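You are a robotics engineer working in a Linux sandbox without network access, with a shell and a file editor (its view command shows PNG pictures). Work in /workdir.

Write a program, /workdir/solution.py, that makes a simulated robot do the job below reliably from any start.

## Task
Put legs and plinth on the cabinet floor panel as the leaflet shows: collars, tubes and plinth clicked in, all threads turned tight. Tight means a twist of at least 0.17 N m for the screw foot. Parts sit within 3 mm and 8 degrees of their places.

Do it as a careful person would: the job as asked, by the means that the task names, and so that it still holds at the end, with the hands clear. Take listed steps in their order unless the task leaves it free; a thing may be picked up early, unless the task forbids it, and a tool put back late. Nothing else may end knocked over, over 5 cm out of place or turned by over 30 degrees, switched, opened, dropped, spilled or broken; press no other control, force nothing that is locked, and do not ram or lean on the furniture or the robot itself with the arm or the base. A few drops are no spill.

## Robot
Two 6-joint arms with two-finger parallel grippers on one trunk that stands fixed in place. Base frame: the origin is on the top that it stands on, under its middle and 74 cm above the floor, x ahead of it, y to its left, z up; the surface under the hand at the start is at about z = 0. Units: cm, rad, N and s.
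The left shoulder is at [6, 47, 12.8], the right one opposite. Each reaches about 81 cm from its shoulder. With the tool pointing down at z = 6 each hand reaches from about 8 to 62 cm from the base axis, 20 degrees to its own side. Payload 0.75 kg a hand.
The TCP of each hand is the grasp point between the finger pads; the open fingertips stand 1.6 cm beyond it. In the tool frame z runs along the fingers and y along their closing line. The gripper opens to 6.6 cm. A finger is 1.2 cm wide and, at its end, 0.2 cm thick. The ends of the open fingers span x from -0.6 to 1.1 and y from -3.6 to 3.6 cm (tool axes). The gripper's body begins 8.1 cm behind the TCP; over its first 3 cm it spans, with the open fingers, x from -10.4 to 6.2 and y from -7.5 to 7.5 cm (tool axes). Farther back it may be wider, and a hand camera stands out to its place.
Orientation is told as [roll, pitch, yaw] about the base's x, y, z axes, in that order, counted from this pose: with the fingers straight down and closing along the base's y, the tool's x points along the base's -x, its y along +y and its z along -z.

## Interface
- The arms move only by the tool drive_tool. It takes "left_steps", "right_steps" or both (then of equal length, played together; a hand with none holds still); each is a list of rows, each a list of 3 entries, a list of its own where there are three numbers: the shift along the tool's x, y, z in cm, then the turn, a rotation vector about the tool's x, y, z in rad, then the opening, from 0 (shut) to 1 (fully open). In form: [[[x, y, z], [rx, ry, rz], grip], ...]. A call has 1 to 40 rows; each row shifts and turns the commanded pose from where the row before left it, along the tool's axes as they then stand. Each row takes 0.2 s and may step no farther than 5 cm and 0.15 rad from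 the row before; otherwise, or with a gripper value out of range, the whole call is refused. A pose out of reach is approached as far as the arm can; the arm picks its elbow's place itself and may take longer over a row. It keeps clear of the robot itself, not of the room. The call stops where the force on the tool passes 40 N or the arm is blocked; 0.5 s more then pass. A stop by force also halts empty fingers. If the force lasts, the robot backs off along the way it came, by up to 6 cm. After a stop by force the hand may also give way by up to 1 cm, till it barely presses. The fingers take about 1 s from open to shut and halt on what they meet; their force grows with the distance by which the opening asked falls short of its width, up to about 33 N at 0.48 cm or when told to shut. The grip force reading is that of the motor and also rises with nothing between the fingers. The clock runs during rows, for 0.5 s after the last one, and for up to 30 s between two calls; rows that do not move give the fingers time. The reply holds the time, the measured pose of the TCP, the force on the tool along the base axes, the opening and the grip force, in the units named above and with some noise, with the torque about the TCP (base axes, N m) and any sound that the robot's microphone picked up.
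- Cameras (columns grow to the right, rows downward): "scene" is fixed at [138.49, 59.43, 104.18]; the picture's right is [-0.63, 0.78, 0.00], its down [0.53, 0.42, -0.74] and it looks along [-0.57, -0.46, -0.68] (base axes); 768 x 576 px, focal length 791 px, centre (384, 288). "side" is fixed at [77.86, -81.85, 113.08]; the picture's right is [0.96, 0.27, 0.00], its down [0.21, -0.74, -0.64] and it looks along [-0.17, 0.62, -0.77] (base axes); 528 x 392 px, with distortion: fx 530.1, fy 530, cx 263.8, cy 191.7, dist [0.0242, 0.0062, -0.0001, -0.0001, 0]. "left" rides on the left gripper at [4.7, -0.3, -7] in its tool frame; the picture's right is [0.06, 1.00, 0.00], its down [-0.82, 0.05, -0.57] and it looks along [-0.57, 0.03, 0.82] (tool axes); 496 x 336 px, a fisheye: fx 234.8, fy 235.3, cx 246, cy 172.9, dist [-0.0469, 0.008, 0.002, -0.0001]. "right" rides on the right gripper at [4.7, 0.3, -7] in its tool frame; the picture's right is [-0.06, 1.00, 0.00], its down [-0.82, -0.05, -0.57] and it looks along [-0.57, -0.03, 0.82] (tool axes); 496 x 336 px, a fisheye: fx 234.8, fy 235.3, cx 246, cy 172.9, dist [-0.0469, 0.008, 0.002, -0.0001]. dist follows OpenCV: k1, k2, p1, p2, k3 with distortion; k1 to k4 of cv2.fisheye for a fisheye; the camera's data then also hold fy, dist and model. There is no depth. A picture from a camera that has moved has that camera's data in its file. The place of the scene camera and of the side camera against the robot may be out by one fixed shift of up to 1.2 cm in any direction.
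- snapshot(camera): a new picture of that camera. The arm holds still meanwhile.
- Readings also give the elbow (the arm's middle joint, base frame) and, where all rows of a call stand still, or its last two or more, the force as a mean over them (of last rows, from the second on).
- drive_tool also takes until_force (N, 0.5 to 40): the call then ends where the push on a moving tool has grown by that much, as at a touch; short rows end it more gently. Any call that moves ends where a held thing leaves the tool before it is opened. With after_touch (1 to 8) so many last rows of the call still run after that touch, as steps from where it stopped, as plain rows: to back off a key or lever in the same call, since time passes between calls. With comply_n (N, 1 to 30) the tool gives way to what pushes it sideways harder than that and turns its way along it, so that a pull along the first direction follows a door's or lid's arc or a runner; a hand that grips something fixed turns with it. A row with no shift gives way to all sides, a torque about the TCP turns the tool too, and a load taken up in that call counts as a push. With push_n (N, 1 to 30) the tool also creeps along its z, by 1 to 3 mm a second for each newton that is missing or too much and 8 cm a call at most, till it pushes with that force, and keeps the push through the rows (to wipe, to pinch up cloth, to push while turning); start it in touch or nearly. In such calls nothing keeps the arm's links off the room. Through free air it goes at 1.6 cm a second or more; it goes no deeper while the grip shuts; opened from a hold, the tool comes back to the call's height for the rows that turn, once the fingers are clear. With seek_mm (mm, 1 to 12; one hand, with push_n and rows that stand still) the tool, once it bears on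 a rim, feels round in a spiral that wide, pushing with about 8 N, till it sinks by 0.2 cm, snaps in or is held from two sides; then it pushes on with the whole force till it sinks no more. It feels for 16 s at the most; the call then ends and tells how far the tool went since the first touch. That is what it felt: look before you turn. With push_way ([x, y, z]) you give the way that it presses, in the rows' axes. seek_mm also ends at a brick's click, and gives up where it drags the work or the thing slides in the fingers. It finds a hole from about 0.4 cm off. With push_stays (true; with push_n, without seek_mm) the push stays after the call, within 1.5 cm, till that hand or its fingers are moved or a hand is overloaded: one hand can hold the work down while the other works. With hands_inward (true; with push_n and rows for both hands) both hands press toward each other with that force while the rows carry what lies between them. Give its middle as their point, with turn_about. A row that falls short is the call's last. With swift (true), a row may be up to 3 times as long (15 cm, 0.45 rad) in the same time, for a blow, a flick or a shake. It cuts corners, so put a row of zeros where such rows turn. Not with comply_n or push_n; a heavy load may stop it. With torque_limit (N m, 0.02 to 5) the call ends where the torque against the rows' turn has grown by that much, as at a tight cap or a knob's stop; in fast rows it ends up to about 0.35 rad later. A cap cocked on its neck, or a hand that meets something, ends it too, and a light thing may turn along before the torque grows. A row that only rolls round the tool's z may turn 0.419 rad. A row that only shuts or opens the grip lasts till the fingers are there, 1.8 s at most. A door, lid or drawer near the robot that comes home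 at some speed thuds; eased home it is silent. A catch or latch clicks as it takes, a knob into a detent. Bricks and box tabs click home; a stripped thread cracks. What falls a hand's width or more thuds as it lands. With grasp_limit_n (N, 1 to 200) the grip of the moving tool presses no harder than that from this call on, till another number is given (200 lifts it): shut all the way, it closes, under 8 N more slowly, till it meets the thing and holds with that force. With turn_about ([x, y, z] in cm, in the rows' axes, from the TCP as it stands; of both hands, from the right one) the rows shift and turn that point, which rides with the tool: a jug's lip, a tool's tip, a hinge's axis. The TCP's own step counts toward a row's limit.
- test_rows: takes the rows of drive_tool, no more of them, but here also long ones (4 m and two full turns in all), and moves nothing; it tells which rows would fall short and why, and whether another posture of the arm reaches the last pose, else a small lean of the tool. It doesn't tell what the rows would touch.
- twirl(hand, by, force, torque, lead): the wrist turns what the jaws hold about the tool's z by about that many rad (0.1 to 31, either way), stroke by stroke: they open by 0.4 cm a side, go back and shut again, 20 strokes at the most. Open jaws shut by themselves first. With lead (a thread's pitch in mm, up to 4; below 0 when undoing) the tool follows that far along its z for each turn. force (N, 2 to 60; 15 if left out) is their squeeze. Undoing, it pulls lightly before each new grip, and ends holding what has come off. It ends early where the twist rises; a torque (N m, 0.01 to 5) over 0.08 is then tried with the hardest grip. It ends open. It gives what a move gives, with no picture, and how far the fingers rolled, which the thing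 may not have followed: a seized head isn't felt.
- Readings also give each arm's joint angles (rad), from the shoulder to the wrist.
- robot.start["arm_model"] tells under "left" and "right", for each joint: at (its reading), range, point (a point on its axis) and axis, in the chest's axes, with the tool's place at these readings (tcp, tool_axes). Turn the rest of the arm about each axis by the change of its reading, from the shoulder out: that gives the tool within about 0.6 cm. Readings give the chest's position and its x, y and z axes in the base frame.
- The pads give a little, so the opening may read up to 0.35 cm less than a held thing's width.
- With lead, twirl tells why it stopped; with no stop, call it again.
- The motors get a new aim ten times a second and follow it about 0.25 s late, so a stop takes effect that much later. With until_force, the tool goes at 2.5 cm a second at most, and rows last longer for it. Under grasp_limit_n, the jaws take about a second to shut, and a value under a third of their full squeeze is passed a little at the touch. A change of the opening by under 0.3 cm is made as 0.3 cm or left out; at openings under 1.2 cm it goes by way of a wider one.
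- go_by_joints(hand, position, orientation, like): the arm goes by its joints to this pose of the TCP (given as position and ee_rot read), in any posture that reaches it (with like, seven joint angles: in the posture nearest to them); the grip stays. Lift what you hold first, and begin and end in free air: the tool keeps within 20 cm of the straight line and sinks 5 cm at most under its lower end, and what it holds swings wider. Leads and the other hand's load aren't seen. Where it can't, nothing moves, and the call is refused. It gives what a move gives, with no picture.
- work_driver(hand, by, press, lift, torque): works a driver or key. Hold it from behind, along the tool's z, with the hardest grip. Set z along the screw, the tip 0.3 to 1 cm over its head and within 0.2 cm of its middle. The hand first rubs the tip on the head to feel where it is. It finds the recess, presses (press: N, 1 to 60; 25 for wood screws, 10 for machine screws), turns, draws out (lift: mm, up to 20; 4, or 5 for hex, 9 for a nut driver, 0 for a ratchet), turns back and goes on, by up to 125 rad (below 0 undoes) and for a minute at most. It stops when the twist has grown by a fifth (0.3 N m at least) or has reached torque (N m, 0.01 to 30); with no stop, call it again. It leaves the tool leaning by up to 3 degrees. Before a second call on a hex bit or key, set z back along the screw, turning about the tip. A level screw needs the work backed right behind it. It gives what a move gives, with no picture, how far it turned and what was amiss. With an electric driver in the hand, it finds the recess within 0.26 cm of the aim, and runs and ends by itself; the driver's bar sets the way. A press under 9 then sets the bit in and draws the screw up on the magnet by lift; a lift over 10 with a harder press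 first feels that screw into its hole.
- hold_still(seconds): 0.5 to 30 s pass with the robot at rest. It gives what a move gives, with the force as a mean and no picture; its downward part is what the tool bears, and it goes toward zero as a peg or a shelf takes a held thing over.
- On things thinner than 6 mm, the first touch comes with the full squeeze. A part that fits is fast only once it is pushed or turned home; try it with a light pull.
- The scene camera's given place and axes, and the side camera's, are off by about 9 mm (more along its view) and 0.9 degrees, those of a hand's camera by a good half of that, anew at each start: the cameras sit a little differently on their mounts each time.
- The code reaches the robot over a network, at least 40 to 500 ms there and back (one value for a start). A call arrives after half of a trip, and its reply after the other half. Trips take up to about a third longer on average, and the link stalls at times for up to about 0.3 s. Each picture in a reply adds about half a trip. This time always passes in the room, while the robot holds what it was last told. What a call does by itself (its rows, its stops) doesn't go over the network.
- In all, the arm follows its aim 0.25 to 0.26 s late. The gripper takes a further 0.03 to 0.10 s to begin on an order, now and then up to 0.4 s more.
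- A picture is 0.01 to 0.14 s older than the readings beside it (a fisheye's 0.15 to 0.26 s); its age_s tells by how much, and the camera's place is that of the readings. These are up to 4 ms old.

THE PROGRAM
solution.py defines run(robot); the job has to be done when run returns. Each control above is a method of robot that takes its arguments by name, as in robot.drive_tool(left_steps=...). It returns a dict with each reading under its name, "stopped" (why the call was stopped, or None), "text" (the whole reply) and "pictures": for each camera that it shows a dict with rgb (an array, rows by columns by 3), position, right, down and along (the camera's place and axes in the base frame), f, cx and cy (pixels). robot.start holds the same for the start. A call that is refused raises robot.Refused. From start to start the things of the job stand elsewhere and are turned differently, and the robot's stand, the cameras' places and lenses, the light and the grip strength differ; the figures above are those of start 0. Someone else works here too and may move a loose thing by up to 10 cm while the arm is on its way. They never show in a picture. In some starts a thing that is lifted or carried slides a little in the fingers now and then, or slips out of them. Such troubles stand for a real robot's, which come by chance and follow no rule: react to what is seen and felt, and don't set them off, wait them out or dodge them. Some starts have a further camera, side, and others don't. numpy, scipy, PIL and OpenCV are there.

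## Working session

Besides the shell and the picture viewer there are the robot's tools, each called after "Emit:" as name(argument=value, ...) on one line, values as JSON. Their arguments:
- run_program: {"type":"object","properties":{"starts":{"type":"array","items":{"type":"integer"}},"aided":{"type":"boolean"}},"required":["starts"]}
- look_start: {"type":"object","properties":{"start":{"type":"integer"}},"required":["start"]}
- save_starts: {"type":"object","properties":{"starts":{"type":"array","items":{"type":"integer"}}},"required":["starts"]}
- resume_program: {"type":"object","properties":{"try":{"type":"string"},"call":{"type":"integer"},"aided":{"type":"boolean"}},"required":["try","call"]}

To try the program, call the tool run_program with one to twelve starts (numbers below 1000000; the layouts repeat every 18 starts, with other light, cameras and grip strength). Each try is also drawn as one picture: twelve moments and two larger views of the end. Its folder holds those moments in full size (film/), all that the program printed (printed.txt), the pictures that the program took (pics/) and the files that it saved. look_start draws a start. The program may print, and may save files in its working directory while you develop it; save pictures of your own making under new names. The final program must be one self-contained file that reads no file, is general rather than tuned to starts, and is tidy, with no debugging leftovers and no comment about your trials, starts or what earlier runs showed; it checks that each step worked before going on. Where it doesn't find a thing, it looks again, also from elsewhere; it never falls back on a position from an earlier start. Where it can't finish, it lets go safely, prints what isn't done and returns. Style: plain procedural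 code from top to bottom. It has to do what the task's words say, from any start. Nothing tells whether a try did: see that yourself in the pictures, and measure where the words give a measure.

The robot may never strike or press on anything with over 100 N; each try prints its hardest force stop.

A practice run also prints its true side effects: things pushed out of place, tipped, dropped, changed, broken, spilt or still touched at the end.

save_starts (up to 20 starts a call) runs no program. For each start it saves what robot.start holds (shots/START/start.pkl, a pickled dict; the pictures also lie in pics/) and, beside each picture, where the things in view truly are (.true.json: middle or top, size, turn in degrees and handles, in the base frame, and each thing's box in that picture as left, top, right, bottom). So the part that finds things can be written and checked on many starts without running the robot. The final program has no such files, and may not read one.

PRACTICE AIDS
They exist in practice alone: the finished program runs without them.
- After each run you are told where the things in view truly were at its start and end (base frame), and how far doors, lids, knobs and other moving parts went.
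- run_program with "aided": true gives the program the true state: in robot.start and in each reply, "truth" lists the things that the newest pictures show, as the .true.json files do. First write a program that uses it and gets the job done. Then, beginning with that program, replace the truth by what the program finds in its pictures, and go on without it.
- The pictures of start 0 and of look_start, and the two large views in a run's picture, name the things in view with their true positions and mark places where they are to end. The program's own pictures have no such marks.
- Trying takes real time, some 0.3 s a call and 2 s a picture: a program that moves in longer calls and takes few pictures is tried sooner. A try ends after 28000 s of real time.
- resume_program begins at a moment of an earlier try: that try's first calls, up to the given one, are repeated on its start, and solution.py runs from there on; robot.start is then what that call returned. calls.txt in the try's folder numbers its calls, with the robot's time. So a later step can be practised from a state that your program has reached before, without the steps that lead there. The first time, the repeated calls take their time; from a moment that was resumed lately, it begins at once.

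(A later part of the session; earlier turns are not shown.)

```bash
cd /workdir; cat dev/p9_job.py dev/p4b_find.py
```

```text
# ---------------------------------------------------------------- the job

# The leaflet's steps; within a step the holes come in the order that leaves the hands most room.
STEPS = ([("collar", hole) for hole in (3, 2, 1, 0)] + [("tube", hole) for hole in (3, 1, 2, 0)]
         + [("clip", hole) for hole in (0, 2)] + [("foot", hole) for hole in (1, 0, 3, 2)] + [("plinth", 0)])
# Rounds of places over a hand's own half of the board, and tilts, to look from.
LOOKOUTS = [[((-6, 12, 17), 0.45), ((-16, 32, 20), 0.05)],
            [((-7, 32, 19), 0.4), ((-17, 14, 20), 0.1)],
            [((-12, 21, 18), 0.5), ((-19, 43, 19), 0.1)]]


def fixed_cameras(job):
    return [camera for camera in job["robot"].start["pictures"] if camera not in HANDS]


def measure_mounts(job):
    """Find where each hand's camera sits; where the fingers do not stand out from the room, try against another background."""
    for hand, arm in job["arms"].items():
        fits = [fit_mount(picture(job["robot"].start["pictures"][hand]), arm["told_mount"], arm["width"])]
        if fits[0][1] < 0.7:
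            park(job, arm)
            fits.append(fit_mount(snapshot(job, hand), arm["told_mount"], arm["width"]))
        arm["mount"] = max(fits, key=lambda f: f[1])[0]
        trace("mount", arm, [round(f[1], 2) for f in fits])


def locate_kit(job):
    """Find the board with the panel and the plinth: by a fixed camera, or else by any camera once the arms are out of the way."""
    for n, camera in enumerate(fixed_cameras(job) * 2 + list(HANDS)):
        if n == len(fixed_cameras(job)):
            for arm in job["arms"].values():
                park(job, arm)
        things = find_kit(snapshot(job, camera))
        if things:
            job["things"], (job["panel"], job["board"], job["plinth"]) = things, things
            job["panel"]["spread"], job["plinth"]["spread"] = level(0.2, 0.01), level(0.2, 0.005)
            job["panel_at_first"] = job["panel"]["T"]
            job["kept_clear"] = [{"kind": "leaflet", "T": job["board"]["T"], "shape": LEAFLET_ROOM}]
            job["scene"] = look_from_afar(job, "scene")[1]
            return
    raise Setback("the panel is not to be seen")


def look_over(job, arm, lookouts):
    """The views of a hand's camera from some places over its half of the board."""
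    board, views = job["board"]["T"], []
    side = np.sign(put(inv(board), arm["model"]["points"][1])[1])
    make_way(job, arm)
    arm["grip"] = 1.0
    for place, tilt in lookouts:
        p = put(board, np.array(place) * [1, side, 1])
        travel(job, arm, above(arm, pose(p, approach(bearing(arm, p), tilt)), 0), 3)
        try:
            views.append(look(job, arm))
        except Setback as trouble:
            print(f"Looking from elsewhere, as {trouble}.")
    park(job, arm)
    return views


def survey(job):
    """Find all loose parts afresh, from more and more places for as long as one is missing."""
    job["things"] = [t for t in job["things"] if t["kind"] not in KIT or "hole" in t]
    job["panel"]["spread"] = level(1.0, 0.04)
    views = []
    for lookouts in LOOKOUTS:
        look_from_afar(job, "scene")
        views += [view for arm in job["arms"].values() for view in look_over(job, arm, lookouts)]
        views += [look_from_afar(job, camera) for camera in fixed_cameras(job)[:1 if lookouts is LOOKOUTS[0] else None]]
        find_parts(job, views)
        if not any(missing(job, kind) for kind in KIT):
            return


def put_down(job, arm):
    lift_clear(job, arm)
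    find_panel_again(job)
    if arm["held"] is job["plinth"]:
        put_back_plinth(job, arm["carry"])
    else:
        set_down(job, plan_putting_down(job, arm["carry"]))


def withdraw(job, arm):
    """Open the fingers if they are shut on something, and take the hand up and away."""
    if arm["held"] is not None:
        arm["held"].update(held=False, T=arm["carry"]["source"])
        arm["held"] = None
    if arm["grip"] == 0 and arm["width"] > 0.6:
        set_grip(job, arm, arm["width"] + 1.8)
    rise(job, arm, 17 - tool_pose(arm)[2, 3])
    park(job, arm)


def get_clear(job):
    """Put down what a hand still holds, and park both hands."""
    for arm in job["arms"].values():
        if arm["held"] is not None and "hole" not in arm["held"] and arm["width"] > 0.6:
            succeeds(put_down, job, arm)
        if not arm["parked"]:
            succeeds(withdraw, job, arm)


def name_of(kind, hole):
    return kind if kind == "plinth" else f"{kind} {hole + 1}"


def fit_leg_part(job, kind, hole):
    if part_in(job, kind, hole) is None:
        fit_part(job, kind, hole)
    elif kind == "foot":
        measure_foot(job, part_in(job, kind, hole))
    if kind == "foot":
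        return f"is down and tight, at a twist of {screw_down(job, part_in(job, kind, hole)):.2f} N m or more"
    return "is on its tube" if kind == "clip" else "has clicked in"


def fit_plinth(job):
    if "hole" not in job["plinth"]:
        find_again(true_up_clips(job), [job["plinth"]], (0.45, 10.5), 0.02)
        fit_part(job, "plinth", 0)
    if abs(askew(job, inspect_clips(job)[1])) > 0.14:
        raise Setback("a clip has turned away from the plinth")
    return "has clicked in"


def do_step(job, kind, hole):
    if job["setbacks"]:
        find_panel_again(job)
    if job["setbacks"] or not known_parts(job):
        survey(job)
    trace("step", None, job, f"{kind}{hole}")
    outcome = fit_plinth(job) if kind == "plinth" else fit_leg_part(job, kind, hole)
    print(f"The {name_of(kind, hole)} {outcome}.")


def assemble(job, to_do):
    """Work off the steps. After a setback, get clear, look at everything again and have another go."""
    locate_kit(job)
    measure_mounts(job)
    while to_do and job["setbacks"] < 5:
        if succeeds(do_step, job, *to_do[0]):
            del to_do[0]
            job["setbacks"] = 0
        else:
            get_clear(job)
            job["setbacks"] += 1


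def run(robot):
    job = {"robot": robot, "snaps": 0, "setbacks": 0, "things": [], "kept_clear": [],
           "arms": {hand: new_arm(robot.start, hand) for hand in HANDS}}
    to_do = list(STEPS)
    succeeds(assemble, job, to_do)
    get_clear(job)
    print("Not done: " + ", ".join(name_of(*step) for step in to_do) + "." if to_do else "Legs and plinth are fitted.")

# ---------------------------------------------------------------- finding the kit and its loose parts

KIT = {"collar": 4, "tube": 4, "clip": 2, "foot": 4}


def guess_panel(pic, C):
    """The poses at which the picture, seen from above, is most like a white panel on a darker ground."""
    xs, ys, span = np.arange(-5, 115, 0.5), np.arange(-75, 75, 0.5), np.arange(-30, 30.1, 0.5)
    uv = project(pic, put(inv(C), np.stack(np.broadcast_arrays(xs[:, None], ys, PANEL_TOP), -1)))
    image = np.log(sample(pic["image"].mean(2), uv) + 20)
    image += np.random.default_rng(0).normal(0, 0.05, image.shape).astype(np.float32)
    yaws, scores, poses = np.radians(np.arange(0, 360, 4)), [], []
    for yaw in yaws:
        x, y, _ = np.moveaxis(np.stack(np.broadcast_arrays(span[:, None], span, 0), -1) @ rot(UP * yaw), -1, 0)
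        white, ground = (np.abs(x) < 10.5) & (np.abs(y) < 19), (x > -16) & (x < 11.5) & (np.abs(y) < 24)
        scores.append(cv2.matchTemplate(image, np.float32(white), cv2.TM_CCOEFF_NORMED, mask=np.float32(ground)))
    scores = np.nan_to_num(scores)
    for _ in range(6):
        k, i, j = np.unravel_index(scores.argmax(), scores.shape)
        scores[:, max(i - 24, 0):i + 24, max(j - 24, 0):j + 24] = -1
        poses += [pose([xs[i] + 30, ys[j] + 30, PANEL_TOP], rot(UP * (yaws[k] + flip))) for flip in (0, np.pi)]
    return poses


def find_kit(pic):
    """The panel, the board under it and the plinth in the board's stand as one picture shows them, or None."""
    spread, fits = covariance(1.2, 0.02), []
    for T in guess_panel(pic, camera_pose(pic)):
        kit = [{"kind": "board", "T": T, "shape": SHAPES["panel"] + SHAPES["board"]}]
        judge_light(pic, camera_pose(pic), kit)
        C, _, seen = fit(pic, camera_pose(pic), kit, spread, {0: level(2, 0.1)}, reaches=(16, 12, 8, 5, 3, 2, 2))
        fits.append((seen[0, 1], C, kit[0]["T"]))
    _, C, T = max(fits, key=lambda f: f[0])
    things = [thing("panel", T), thing("board", T), thing("plinth", T @ pose(IN_STAND))]
    judge_light(pic, C, things)
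    seen = fit(pic, C, things, spread, {0: level(1, 0.03), 2: level(0.5, 0.005)})[2]
    trace("kit", None, T[:3, 3], np.degrees(yaw_of(T)), [round(f[0]) for f in fits], seen.round().tolist(), pic["gain"])
    return things if share(seen[0]) > 0.55 and seen[:, 1].sum() > 60 else None


def footing(job, P):
    """Points brought down on what they stand on: the panel, the mat or the table."""
    P = P * [1, 1, 0] + (job["board"]["T"][2, 3] - PANEL_TOP) * UP
    for t, solid in ((job["board"], SHAPES["board"][1]), (job["panel"], SHAPES["panel"][0])):
        p = put(inv(t["T"]), P)[..., :2]
        P[((p > solid["low"][:2]) & (p < solid["high"][:2])).all(-1), 2] = t["T"][2, 3] + solid["high"][2]
    return P


def ground(job, step):
    """A grid of points on and round the board."""
    x, y = np.meshgrid(np.arange(-29, 18, step), np.arange(-56, 56, step))
    return footing(job, put(job["board"]["T"], np.dstack([x, y, 0 * x])))


def sight(view):
    """A view with an image of its brightness, and of how far off the known things lie behind each pixel."""
    pic, C, things = view
    h, w = pic["rgb"].shape[:2]
    depth, colour, _ = render(pic, C, things, pixel_grid(pic, 4))
    depth = np.where(cv2.dilate(np.uint8(colour == FINGER), np.ones((5, 5))), 0, depth)
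    bright = (cv2.GaussianBlur(pic["image"], (0, 0), 0.7) / pic["gain"]).mean(2)
    return pic, C, np.float32(np.dstack([bright, cv2.resize(np.float32(depth), (w, h), interpolation=cv2.INTER_NEAREST)]))


def brightness(seen_from, P):
    """How bright a table of points shows, and which of them are in plain view."""
    pic, C, image = seen_from
    p = put(inv(C), P)
    uv = project(pic, p)
    got = sample(image, uv)
    return got[..., 0], in_picture(pic, uv) & (np.linalg.norm(p, axis=-1) < got[..., 1])


def blackness(sights, P):
    """For rows of points: the sum of how black each is in the view that shows it least so, and how many are seen at all."""
    least, seen = np.ones(P.shape[:-1]), np.zeros(P.shape[:-1], bool)
    for bright, sees in (brightness(s, P) for s in sights):
        least, seen = np.where(sees, np.minimum(least, np.clip((82 - bright) / 24, 0, 1)), least), seen | sees
    return (least * seen).sum(1), seen.sum(1)


def black_bodies(job, sights, kind):
    """Places, and how well the views show a part's body there as black and the air close round it as not."""
    around = np.random.default_rng(0).uniform([-4, -4, 0.2], [4, 4, 9.5], (30000, 3))
    d = distance([thing(kind, np.eye(4))], around)
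    body, air = around[(d > -0.45) & (d < -0.12)][:100], around[(d > 0.4) & (d < 1.1)][:120]
    P = ground(job, 0.6).reshape(-1, 3)
    black, seen = blackness(sights, P[:, None] + body[:12])
    P = P[np.argsort(np.maximum(0.3 * seen, 2) - black)[:3000]]
    (a, m), (b, n) = (blackness(sights, P[:, None] + points) for points in (body, air))
    return P, a / np.maximum(m, 50) - b / np.maximum(n, 1)


def rings(job, sights):
    """Places, and how well the views show edges along the two rims of a clip that lies there."""
    step, rim = 0.125, SHAPES["clip"][0]
    P, span = ground(job, step), np.arange(-20, 21) * step
    z = span + 1j * span[:, None]
    band = np.exp(-(np.minimum(abs(abs(z) - rim["r"]), abs(abs(z) - rim["bore"])) / 0.12) ** 2)
    kernel = band / band.sum() * np.exp(2j * np.angle(z))
    total, count = 0, 1
    for bright, sees in (brightness(s, P + rim["z"][1] * UP) for s in sights):
        dy, dx = np.gradient(np.log(bright + 20))
        field = np.exp(2j * np.arctan2(dy, dx)) * np.minimum(np.hypot(dx, dy) / 0.04, 1) * sees
        total = total + cv2.filter2D(field.real, -1, kernel.real) + cv2.filter2D(field.imag, -1, kernel.imag)
        count = count + cv2.filter2D(sees * 1.0, -1, abs(kernel))
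    return P[::2, ::2].reshape(-1, 3), (total / count)[::2, ::2].ravel()


def candidates(job, sights, kind):
    """The likeliest poses of standing parts of a kind."""
    P, score = rings(job, sights) if kind == "clip" else black_bodies(job, sights, kind)
    best = []
    for p in P[np.argsort(-score)][:np.sum(score > 0.15)]:
        if len(best) < 20 and apart(p, best + known_parts(job), 2.5):
            best.append(thing(kind, pose(p)))
    return best


def known_parts(job):
    return [t for t in job["things"] if t["kind"] in KIT]


def apart(p, things, least):
    return all(np.hypot(*(p - t["T"][:3, 3])[:2]) > least for t in things)


def match_outline(views, part, reach=(1.35, 1.35)):
    """Shift a part, within a reach along its own axes, to where its outline best matches all views at once.

    Returns how much of it shows there."""
    xs, ys = (np.arange(-r, r + 0.01, 0.15) for r in reach)
    shifts = np.array([(x, y, 0) for x in xs for y in ys]) @ part["T"][:3, :3].T
    total, count = np.zeros(len(shifts)), 20
    for pic, C, things in views:
        edges = visible_edges(pic, C, things + [part], [len(things)])
        if len(edges["uv"]):
            uv = project(pic, put(inv(C), put(part["T"], edges["local"]) + shifts[:, None]))
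            contrast = np.clip(0.6 * np.diff(np.log(pic["colours"][edges["sides"]].mean(2) + 20))[:, 0], -0.35, 0.35)
            a, b = (sample(pic["image"], uv + side * edges["normal"]).mean(2) + 20 for side in (-1.5, 1.5))
            total += np.clip(np.log(b / a) / np.copysign(np.maximum(abs(contrast), 0.1), contrast), -0.5, 1) @ edges["weight"]
            count += edges["weight"].sum()
    part["T"] = shifted(part["T"], shifts[total.argmax()])
    return total.max() / count


def find_again(views, group, reach, least_gain):
    """Shift a group of things to where the views show the first of them, if it matches clearly better there."""
    views, far = [(pic, C, [t for t in things if not any(t is g for g in group)]) for pic, C, things in views], dict(group[0])
    gain = [match_outline(views, far, reach) for _ in range(3)][-1] - match_outline(views, dict(group[0]), (0.15, 0.15))
    shift = (far["T"] - group[0]["T"])[:3, 3]
    trace("again?", None, group[0]["kind"], round(gain, 3), shift)
    if gain > least_gain:
        for t in group:
            t["T"] = shifted(t["T"], shift)


def find_panel_again(job):
    """Follow the panel, with all that sits in it, if the scene camera shows that it has been moved."""
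    pic = snapshot(job, "scene")
    judge_light(pic, job["scene"], job["things"])
    group = [job["panel"]] + [t for t in job["things"] if "hole" in t]
    find_again([(pic, job["scene"], job["things"])], group, (10.5, 10.5), 0.1)


def missing(job, kind):
    return KIT[kind] - sum(t["kind"] == kind for t in job["things"])


def find_parts(job, views):
    """Add the loose parts that the views show to the job's things, as many as are missing of each kind."""
    sights = [sight(view) for view in views]
    parts = [part for kind in KIT if missing(job, kind) for part in candidates(job, sights, kind)]
    for score, part in sorted(((match_outline(views, part), part) for part in parts), key=lambda pair: -pair[0]):
        kind = part["kind"]
        if score > 0.3 and missing(job, kind) and apart(part["T"][:3, 3], known_parts(job), 3.2):
            yaws = np.radians(np.arange(0, 360, 15 if kind == "clip" else 360))
            turned = [thing(kind, pose(part["T"][:3, 3], rot(UP * yaw))) for yaw in yaws]
            scores = [match_outline(views, t) for t in turned]
            trace("found", None, kind, turned[np.argmax(scores)]["T"][:3, 3], 15 * np.argmax(scores), round(max(scores), 2))
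            if max(scores) > (0.42 if kind == "clip" else 0.52):
                part = dict(turned[np.argmax(scores)], spread=level(0.3, 0.15 if kind == "clip" else 1e-3))
                for things in [job["things"]] + [view[2] for view in views]:
                    things.append(part)
```

```bash
cd /workdir; cat dev/p3_shapes.py dev/p4_fit.py
```

```text
# ---------------------------------------------------------------- shapes of the kit's parts and of the fingers

ROOM, FINGER, BLACK, WHITE, STRIPE, MAT, WOOD, BLUE, CREAM, TABLE, SHADE = range(11)
COLOURS = np.array([[140, 132, 120], [35, 35, 35], [32, 32, 33], [232, 232, 232], [155, 165, 185], [100, 107, 120],
                    [135, 95, 45], [105, 113, 132], [200, 195, 175], [195, 192, 183], [125, 120, 103]], float)


def ring(r, z0, z1, colour, bore=0.0):
    return {"r": r, "z": (z0, z1), "bore": bore, "colour": colour}


def hull(points, colour, traced=True):
    """A convex solid: its faces' planes and its sharp edges."""
    h = ConvexHull(np.array(points, float))
    edges = [h.points[np.delete(h.simplices[i], k)] for i in range(len(h.simplices))
             for k, j in enumerate(h.neighbors[i]) if i < j and h.equations[i, :3] @ h.equations[j, :3] < 0.999]
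    return {"planes": np.unique(h.equations.round(5), axis=0), "edges": edges if traced else [], "colour": colour,
            "low": h.min_bound, "high": h.max_bound, "z": (h.min_bound[2], h.max_bound[2])}


def box(x, y, z, colour, traced=True):
    return hull([(a, b, c) for a in x for b in y for c in z], colour, traced)


# The panel's frame: origin in the middle of its upper face, -x toward the edge marked for the plinth.
HOLES = np.array([[-3.5, -13.5, 0], [6.0, -13.5, 0], [-3.5, 13.5, 0], [6.0, 13.5, 0]])
HOLE_RADIUS = 1.72
PANEL_TOP = 2.7
IN_STAND = np.array([-15.1, 0, 0.9])
SLOT_DEPTH = 2.2

# A part's origin is the middle of its underside; the plinth's lies between the tips of its two hooks.
SHAPES = {
    "panel": [dict(box((-10.5, 10.5), (-19, 19), (-1.8, 0), WOOD),
                   top=WHITE, patch=((-9.8, -18.7), (-8.4, 18.7), STRIPE), holes=HOLES)],
    "board": [box((-19.7, 11.3), (-40, 40), (-2.7, -2.0), WOOD), box((-19.48, 11.08), (-39.78, 39.78), (-2.6, -1.8), MAT),
              box((-28, 13), (-55, 55), (-3, -2.7), TABLE, False)]
             + [box((-18.2, -4.0), (y - 2, y + 2), (-1.8, -0.4), WOOD) for y in (26.2, 35.2)]
             + [box(x, (y - 1.5, y + 1.5), (-1.8, 0.4), WOOD) for y in (-8, 8) for x in ((-19.3, -17.93), (-16.67, -15.3))],
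    "collar": [ring(1.66, 0, 1.0, BLACK), ring(2.79, 1.0, 1.38, BLACK), ring(2.13, 1.38, 3.36, BLACK)],
    "tube": [ring(1.665, 0, 8.14, BLACK)],
    "foot": [ring(1.17, 0, 2.9, BLACK), ring(2.55, 2.9, 4.0, BLACK)],
    "clip": [dict(ring(2.24, 0, 1.6, SHADE, 1.75), top=CREAM), dict(box((-2.6, -2.1), (-0.55, 0.55), (0, 1.6), SHADE), top=CREAM),
             dict(box((-4.2, -2.6), (-0.8, 0.8), (0, 1.6), SHADE), top=CREAM, patch=((-3.85, -0.45), (-2.95, 0.45), SHADE))],
    "plinth": [dict(box((-2.8, -1.6), (-19, 19), (-2.7, 6.5), BLUE), top=STRIPE)]
              + [box(x, (y - w, y + w), z, ROOM, False) for y in (-13.5, 13.5)
                 for x, w, z in (((-1.6, -1.5), 1.2, (0.9, 3.5)), ((-1.5, 0.4), 0.5, (1.4, 1.9)),
                                 ((-0.35, 0.35), 0.35, (0, 1.4)))],
}
SHAPES["lug"] = SHAPES["clip"][1:]


# The leaflet stands beyond the board's plinth side; the hands keep out of these steps of room.
LEAFLET_ROOM = [box((-55, x), (-26, 26), (-3, z), ROOM) for x, z in ((-24.5, 6), (-30, 15), (-36, 24))]


def thing(kind, T):
    return {"kind": kind, "T": T, "shape": SHAPES[kind]}


def colour_at(solid, P):
    """The colours at points on a solid whose upper face differs from its sides and may bear a patch and holes."""
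    colour = np.full(len(P), solid["top"])
    if "patch" in solid:
        low, high, patch = solid["patch"]
        colour[((P[:, :2] > low) & (P[:, :2] < high)).all(1)] = patch
    for hole in solid.get("holes", []):
        colour[np.linalg.norm(P - hole, axis=1) < HOLE_RADIUS] = solid["colour"]
    colour[P[:, 2] < solid["z"][1] - 1e-3] = solid["colour"]
    return colour


def cast(things, origin, directions):
    """For rays from one point: the distance, colour and number of the first thing that each meets."""
    n = len(directions)
    depth, colour, owner = np.full(n, 1e4), np.full(n, ROOM), np.full(n, -1)
    with np.errstate(divide="ignore", invalid="ignore"):
        for k, t in enumerate(things):
            o = (origin - t["T"][:3, 3]) @ t["T"][:3, :3]
            d = directions @ t["T"][:3, :3] + 1e-12
            for s in t["shape"]:
                if "planes" in s:
                    slope = d @ s["planes"][:, :3].T
                    at = -(s["planes"][:, :3] @ o + s["planes"][:, 3]) / slope
                    near = np.where(slope < 0, at, -1e9).max(1)
                    far = np.where(slope > 0, at, 1e9).min(1)
                else:
                    a, b = d[:, 0] ** 2 + d[:, 1] ** 2, d[:, :2] @ o[:2]
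                    root = np.sqrt(b * b - a * (o[:2] @ o[:2] - s["r"] ** 2))
                    z0, z1 = (s["z"][0] - o[2]) / d[:, 2], (s["z"][1] - o[2]) / d[:, 2]
                    near = np.maximum((-b - root) / a, np.minimum(z0, z1))
                    far = np.minimum((-b + root) / a, np.maximum(z0, z1))
                    if s["bore"]:
                        root = np.sqrt(b * b - a * (o[:2] @ o[:2] - s["bore"] ** 2))
                        near = np.where((near > (-b - root) / a) & (near < (-b + root) / a), (-b + root) / a, near)
                hit = (near < far) & (near > 0) & (near < depth)
                depth[hit], colour[hit], owner[hit] = near[hit], s["colour"], k
                if "top" in s:
                    colour[hit] = colour_at(s, o + d[hit] * near[hit, None])
    return depth, colour, owner


def render(pic, C, things, uv):
    """What the camera at C should show at some pixels: distances, colours and the things' numbers."""
    return [a.reshape(uv.shape[:-1]) for a in cast(things, C[:3, 3], rays(pic, uv.reshape(-1, 2)) @ C[:3, :3].T)]


def line_points(a, b, step):
    a, b = np.array(a, float), np.array(b, float)
    n = max(2, int(np.linalg.norm(b - a) / step))
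    return np.hstack([a + (b - a) * ((np.arange(n) + 0.5) / n)[:, None], np.tile(unit(b - a), (n, 1))])


def circle_points(centre, r, step):
    a = np.linspace(0, 2 * np.pi, max(16, int(2 * np.pi * r / step)), endpoint=False)
    return np.c_[centre + r * np.c_[np.cos(a), np.sin(a), 0 * a], -np.sin(a), np.cos(a), 0 * a]


def outline(t, eye):
    """Points and directions, in the thing's own frame, along the lines where it may show an edge."""
    o = put(inv(t["T"]), eye)
    step = {"panel": 0.7, "board": 0.7, "plinth": 0.3, "clip": 0.18, "lug": 0.18}.get(t["kind"], 0.25)
    out = [np.zeros((0, 6))]
    for s in t["shape"]:
        if "planes" in s:
            out += [line_points(a, b, step) for a, b in s["edges"]]
        else:
            out += [circle_points([0, 0, z], r, step) for z in s["z"] for r in (s["r"], s["bore"]) if r]
            if np.hypot(o[0], o[1]) > s["r"]:
                for side in (-1, 1):
                    a = np.arctan2(o[1], o[0]) + side * np.arccos(s["r"] / np.hypot(o[0], o[1]))
                    x, y = s["r"] * np.cos(a), s["r"] * np.sin(a)
                    out.append(line_points([x, y, s["z"][0]], [x, y, s["z"][1]], step))
        out += [circle_points(hole, HOLE_RADIUS, 0.25) for hole in s.get("holes", [])]
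        if "patch" in s:
            (x0, y0), (x1, y1), _ = s["patch"]
            corners = [(x, y, s["z"][1]) for x, y in ((x0, y0), (x1, y0), (x1, y1), (x0, y1))]
            out += [line_points(corners[i - 1], corners[i], step) for i in range(4)]
    return np.vstack(out)


def finger_shape(side):
    tip = [(x, side * y, 1.63) for x in (-0.17, 0.82) for y in (0, 0.18)]
    root = [(x, side * y, -3) for x in (-1.79, 1.75) for y in (0.44, 2.16)]
    blade = hull(tip + root, FINGER, False)
    blade["edges"] = [np.array(e) for e in ((tip[0], tip[2]), (tip[0], root[0]), (tip[3], root[3]))]
    heel = [(x, side * y, z) for y in (0.4, 3.6) for x, z in ((-2, -3), (1.8, -3), (2.7, -4.4), (2.7, -6), (1.8, -8), (-3.2, -8))]
    return [blade, hull(heel, FINGER, False)]


FINGERS = {side: finger_shape(side) for side in (-1, 1)}


def fingers(tool, width):
    return [{"kind": "finger", "T": tool @ pose([0, side * width / 2, 0]), "shape": FINGERS[side]} for side in (-1, 1)]


def surface_points(points, step):
    """Points about `step` apart on the faces of the convex hull of some points."""
    h = ConvexHull(np.array(points, float))
    out = []
    for a, b, c in h.points[h.simplices]:
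        n = int(max(np.linalg.norm(b - a), np.linalg.norm(c - a), np.linalg.norm(c - b)) / step) + 1
        out += [a + (b - a) * i / n + (c - a) * j / n for i in range(n + 1) for j in range(n + 1 - i)]
    out = np.array(out)
    return out[np.unique(np.round(out / step), axis=0, return_index=True)[1]]


def box_points(x, y, z, step):
    return surface_points([(a, b, c) for a in x for b in y for c in z], step)


BLADE_POINTS = surface_points([(x, y, 1.63) for x in (-0.2, 0.85) for y in (0, 0.25)]
                              + [(x, y, -3) for x in (-1.8, 1.8) for y in (0.4, 2.2)], 0.7)
HEEL_POINTS = box_points((-2.6, 2.6), (0.3, 2.5), (-8.1, -3.4), 1.1)
BODY_POINTS = np.vstack([box_points((-3.5, 2.7), (-7.5, 7.5), (-13, -8.1), 1.6),
                         box_points((2.7, 6.2), (-1.8, 1.8), (-10, -5.8), 1.2),
                         box_points((-10.4, -3.5), (-2.5, 2.5), (-14, -8.1), 2.0),
                         box_points((-3.5, 3.5), (-3.5, 3.5), (-23, -13), 2.5)])


def blade_points(width):
    blade = BLADE_POINTS + [0, width / 2, 0]
    return np.vstack([blade, blade * [1, -1, 1]])


def hand_points(width, blades=True):
    finger = (np.vstack([BLADE_POINTS, HEEL_POINTS]) if blades else HEEL_POINTS) + [0, width / 2, 0]
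    return np.vstack([finger, finger * [1, -1, 1], BODY_POINTS])


def distance(things, P):
    """How far each point is from the nearest of the things; less than zero inside."""
    least = np.full(P.shape[:-1], 1e3)
    for t in things:
        p = (P - t["T"][:3, 3]) @ t["T"][:3, :3]
        for s in t["shape"]:
            if "planes" in s:
                d = np.maximum(s["low"] - p, p - s["high"])
            else:
                r = np.hypot(p[..., 0], p[..., 1])
                d = np.stack([np.maximum(r - s["r"], s["bore"] - r) if s["bore"] else r - s["r"],
                              np.maximum(s["z"][0] - p[..., 2], p[..., 2] - s["z"][1])], -1)
            least = np.minimum(least, np.sqrt((np.maximum(d, 0) ** 2).sum(-1)) + np.minimum(d.max(-1), 0))
    return least

# ---------------------------------------------------------------- fitting the shapes to a picture

def picture(pic):
    """The picture with its float copy, its gain in each channel and the colours that things should have in it."""
    return dict(pic, image=pic["rgb"].astype(np.float32), gain=np.ones(3), colours=COLOURS)


def judge_light(pic, C, things, before=1.0):
    """Set a picture's gain and colours by how bright it shows the mat, the panel and the plinth."""
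    uv = pixel_grid(pic, 10)
    colour = render(pic, C, things, uv)[1]
    known = np.isin(colour, (MAT, WHITE, BLUE)) & in_picture(pic, uv)
    gains = np.geomspace(0.5, 2.6, 120)
    wanted = np.minimum(COLOURS[colour[known]] * gains[:, None, None], 255)
    misfit = np.minimum(np.log(wanted / (sample(pic["image"], uv)[known] + 1)) ** 2, 0.2) * (1 + (colour[known, None] == MAT))
    pic["gain"] = gains[(misfit.sum(1) + 3 * np.log(gains[:, None] / before) ** 2).argmin(0)]
    pic["colours"] = np.minimum(COLOURS * pic["gain"], 255)


def visible_edges(pic, C, things, used):
    """The edges that the things numbered in `used` should show from the camera pose C."""
    eye, to_camera = C[:3, 3], inv(C)
    rows = [outline(things[k], eye) for k in used]
    owner = np.concatenate([np.full(len(r), k) for k, r in zip(used, rows)])
    local = np.vstack([r[:, :3] for r in rows])
    P = np.vstack([put(things[k]["T"], r[:, :3]) for k, r in zip(used, rows)])
    D = np.vstack([r[:, 3:] @ things[k]["T"][:3, :3].T for k, r in zip(used, rows)])
    Pc = put(to_camera, P)
    uv = project(pic, Pc)
    along = project(pic, put(to_camera, P + 0.01 * D)) - uv
    keep = in_picture(pic, uv, 5) & (Pc[:, 2] > 0)
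    owner, local, P, uv, along = owner[keep], local[keep], P[keep], uv[keep], along[keep]
    normal = unit(along)[:, ::-1] * [1, -1]
    steps = np.array([-2.5, -0.3, 0.3, 2.5])
    depth, colour, hit = render(pic, C, things, uv[:, None] + normal[:, None] * steps[:, None])
    keep = (colour[:, 0] == colour[:, 1]) & (colour[:, 2] == colour[:, 3]) & (colour[:, 1] != colour[:, 2])
    keep &= (depth[:, 1:3].min(1) > np.linalg.norm(P - eye, axis=1) * 0.97 - 0.1) & (hit[:, 1:3] == owner[:, None]).any(1)
    keep &= (colour != FINGER).all(1)
    keep &= (colour != ROOM).all(1) | np.isin(colour, (BLACK, WHITE)).any(1)
    keep &= np.linalg.norm(pic["colours"][colour[:, 2]] - pic["colours"][colour[:, 1]], axis=1) > 55 * min(1, pic["gain"].mean())
    return {"owner": owner[keep], "local": local[keep], "uv": uv[keep], "normal": normal[keep],
            "sides": colour[keep, 1:3], "weight": np.minimum(1, np.linalg.norm(along[keep], axis=1) * 100 * 0.25 / 2.5)}


def edge_strength(pic, edges, reach):
    """How well the picture matches each edge at every half pixel along its normal."""
    steps = np.arange(-reach - 2, reach + 2.01, 0.5)
    at = edges["uv"][:, None] + edges["normal"][:, None] * steps[:, None]
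    along = edges["normal"][:, None, ::-1] * [1, -1]
    line = (sample(pic["image"], at) + sample(pic["image"], at + along) + sample(pic["image"], at - along)) / 3
    a, b = pic["colours"][edges["sides"][:, 0]], pic["colours"][edges["sides"][:, 1]]
    level = np.einsum("nsc,nc->ns", line, (b - a) / ((b - a) ** 2).sum(1)[:, None])
    strength = level[:, 6:-2] - level[:, 2:-6]
    bright = np.log(line.mean(2) + 15)
    off = np.maximum(np.abs(bright[:, :-8] - np.log(a.mean(1) + 15)[:, None]),
                     np.abs(bright[:, 8:] - np.log(b.mean(1) + 15)[:, None]))
    likeness = np.exp(-(np.maximum(off - 0.35, 0) / 0.35) ** 2) * in_picture(pic, at[:, 4:-4], 2)
    return steps[4:-4], strength, likeness


def find_edges(pic, edges, reach):
    """How far along its normal each edge shows, and whether it shows at all."""
    steps, strength, likeness = edge_strength(pic, edges, reach)
    peak = np.zeros_like(strength, bool)
    peak[:, 1:-1] = (strength[:, 1:-1] >= strength[:, :-2]) & (strength[:, 1:-1] > strength[:, 2:])
    score = np.minimum(strength, 0.6) * likeness * peak
    k = np.clip((score * (1 - 0.4 * (steps / reach) ** 2)).argmax(1), 1, len(steps) - 2)
    i = np.arange(len(k))
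    a, b, c = strength[i, k - 1], strength[i, k], strength[i, k + 1]
    return steps[k] + 0.5 * np.clip(0.5 * (c - a) / (2 * b - a - c + 1e-9), -1, 1), score[i, k] > 0.15


def edge_slopes(pic, C, things, edges):
    """Where each edge lies, and the pixels that it moves along its normal per shift of its thing."""
    poses = np.array([t["T"] for t in things])[edges["owner"]]
    P = np.einsum("nij,nj->ni", poses[:, :3, :3], edges["local"]) + poses[:, :3, 3]
    to_camera = inv(C)
    return P, np.stack([((project(pic, put(to_camera, P + 0.01 * e)) - edges["uv"]) * edges["normal"]).sum(1) * 100
                        for e in np.eye(3)], 1)


def fit(pic, C, things, spread, free=None, used=None, reaches=(12, 8, 5, 3, 2, 2)):
    """Fit the camera's pose, and the poses of the free things, to the edges in a picture.

    spread is the covariance of the camera's guess, and free maps a thing's number to the covariance of its guess.
    The free things are updated in place. Returns the camera's pose, the covariance of all that was fitted
    and, for each thing, how many edges it should show against known things and how many of them were found."""
    free = free or {}
    used = [k for k, t in enumerate(things) if t["kind"] != "finger"] if used is None else used
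    riders = {k: [k] + [i for i, t in enumerate(things) if "hole" in t and things[k]["kind"] == "panel"] for k in free}
    n = 6 + 6 * len(free)
    prior = np.zeros((n, n))
    for j, S in enumerate([spread] + list(free.values())):
        prior[6 * j:6 * j + 6, 6 * j:6 * j + 6] = np.linalg.inv(S)
    guesses = [C] + [things[k]["T"] for k in free]
    H, seen = prior, np.zeros((len(things), 2))
    for reach in reaches:
        edges = visible_edges(pic, C, things, used)
        if len(edges["uv"]) < 5:
            break
        offset, found = find_edges(pic, edges, reach)
        P, g = edge_slopes(pic, C, things, edges)
        J = np.hstack([-g, -np.cross(P - C[:3, 3], g)] + [np.hstack([g, np.cross(P - things[k]["T"][:3, 3], g)])
                                                         * np.isin(edges["owner"], riders[k])[:, None] for k in free])
        drift = np.concatenate([gap(a, b) for a, b in zip([C] + [things[k]["T"] for k in free], guesses)])
        step = np.zeros(n)
        for width in np.geomspace(reach, max(0.5, reach / 6), 6):
            w = found * edges["weight"] / (1 + ((offset - J @ step) / width) ** 2) ** 2 / max(1.0, width) ** 2
            H = prior + (J.T * w) @ J
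            step = np.linalg.solve(H, (J.T * w) @ offset - prior @ drift)
        C = nudged(C, step[:6])
        for j, k in enumerate(free):
            origin = things[k]["T"][:3, 3]
            move = nudged(pose(origin), step[6 + 6 * j:12 + 6 * j]) @ pose(-origin)
            for i in riders[k]:
                things[i]["T"] = move @ things[i]["T"]
        good = found & (np.abs(offset - J @ step) < 1.0)
        sure = edges["weight"] * (edges["sides"] != ROOM).all(1)
        seen = np.stack([np.bincount(edges["owner"], w, len(things)) for w in (sure, sure * good)], 1)
    return C, np.linalg.inv(H), seen


def share(seen):
    return seen[..., 1].sum() / max(seen[..., 0].sum(), 1)


def covariance(shift, turn):
    return np.diag(np.r_[np.ones(3) * shift, np.ones(3) * turn] ** 2)


def level(shift, turn=1e-3):
    """The covariance of a thing that stands on a level face."""
    return covariance([shift, shift, 1e-3], [1e-4, 1e-4, turn])


def align_roughly(pic, C, things, spread):
    """The camera pose within its spread at which the picture's light and dark best match the things."""
    h, w = pic["rgb"].shape[:2]
    uv = pixel_grid(pic, 9)
    solid = [t for t in things if t["kind"] != "finger" and not t.get("held")]
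    carried = [t for t in things if t["kind"] == "finger" or t.get("held")]
    depth, colour, _ = render(pic, C, solid, uv)
    clear = (render(pic, C, carried, uv)[2] < 0) & in_picture(pic, uv, 0)
    mask = cv2.resize(cv2.erode(clear.astype(np.float32), np.ones((2, 2))), (w, h))
    keep = (colour != ROOM) & (depth < 80)
    P, wanted = rays(pic, uv[keep]) @ C[:3, :3].T * depth[keep, None], np.log(COLOURS[colour[keep]] + 20)
    wanted = np.c_[wanted.mean(1), 1.5 * (wanted[:, 0] - wanted[:, 2])]
    image = np.log(pic["image"] + 20)
    image = np.dstack([image.mean(2), 1.5 * (image[..., 0] - image[..., 2]), mask])
    image = cv2.GaussianBlur(image, (0, 0), 1.5)
    random = np.random.default_rng(0)
    prior = np.linalg.inv(spread)
    mean, S = np.zeros(6), spread
    for _ in range(7):
        tries = np.vstack([mean, random.multivariate_normal(mean, S, 250)])
        at = project(pic, (P - tries[:, None, :3]) @ (rot(tries[:, 3:]) @ C[:3, :3]))
        got = sample(image, at)
        weight = got[..., 2:] * in_picture(pic, at, 0)[..., None]
        total = weight.sum(1, keepdims=True) + 1e-6
        a = got[..., :2] - (got[..., :2] * weight).sum(1, keepdims=True) / total
        b = wanted - (wanted * weight).sum(1, keepdims=True) / total
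        score = (a * b * weight).sum((1, 2)) / np.sqrt((a * a * weight).sum((1, 2)) * (b * b * weight).sum((1, 2)) + 1e-6)
        score -= 0.003 * np.einsum("ni,ij,nj->n", tries, prior, tries)
        best = tries[np.argsort(-score)[:20]]
        S = 0.7 * np.cov(best.T) + 0.3 * S
        mean = best.mean(0)
    return nudged(C, mean)


def fit_mount(pic, mount, width):
    """Where the hand's camera really sits, told by the outline of the fingers, and the share of it that was found."""
    blades = [{"kind": "blade", "T": f["T"], "shape": [dict(f["shape"][0], colour=BLACK)]} for f in fingers(np.eye(4), width)]
    edges = visible_edges(pic, mount, blades, [0, 1])
    P = np.array([put(blades[k]["T"], p) for k, p in zip(edges["owner"], edges["local"])])
    outward = np.where(edges["sides"][:, :1] == BLACK, 3, -3) * edges["normal"]
    grey = np.log(cv2.GaussianBlur(pic["image"].mean(2), (0, 0), 1.5) + 20)
    span = np.arange(-1.8, 1.81, 0.15)
    tries = np.stack(np.meshgrid(span, span, span), -1).reshape(-1, 3)
    uv = project(pic, (P - mount[:3, 3] - tries[:, None]) @ mount[:3, :3])
    score = np.clip(sample(grey, uv + outward) - sample(grey, uv - outward), -1, 0.8).mean(1)
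    best = score.argmax()
    pic = dict(pic, colours=COLOURS.copy())
    pic["colours"][[BLACK, ROOM]] = np.median(sample(pic["image"], np.stack([uv[best] - outward, uv[best] + outward])), 1)
    mount = fit(pic, shifted(mount, tries[best]), blades, covariance(0.5, 0.005), reaches=(8, 5, 3, 2, 2))[0]
    edges = visible_edges(pic, mount, blades, [0, 1])
    if len(edges["uv"]) < 5:
        return mount, 0.0
    offset, found = find_edges(pic, edges, 2)
    return mount, np.mean(found & (np.abs(offset) < 1))
```

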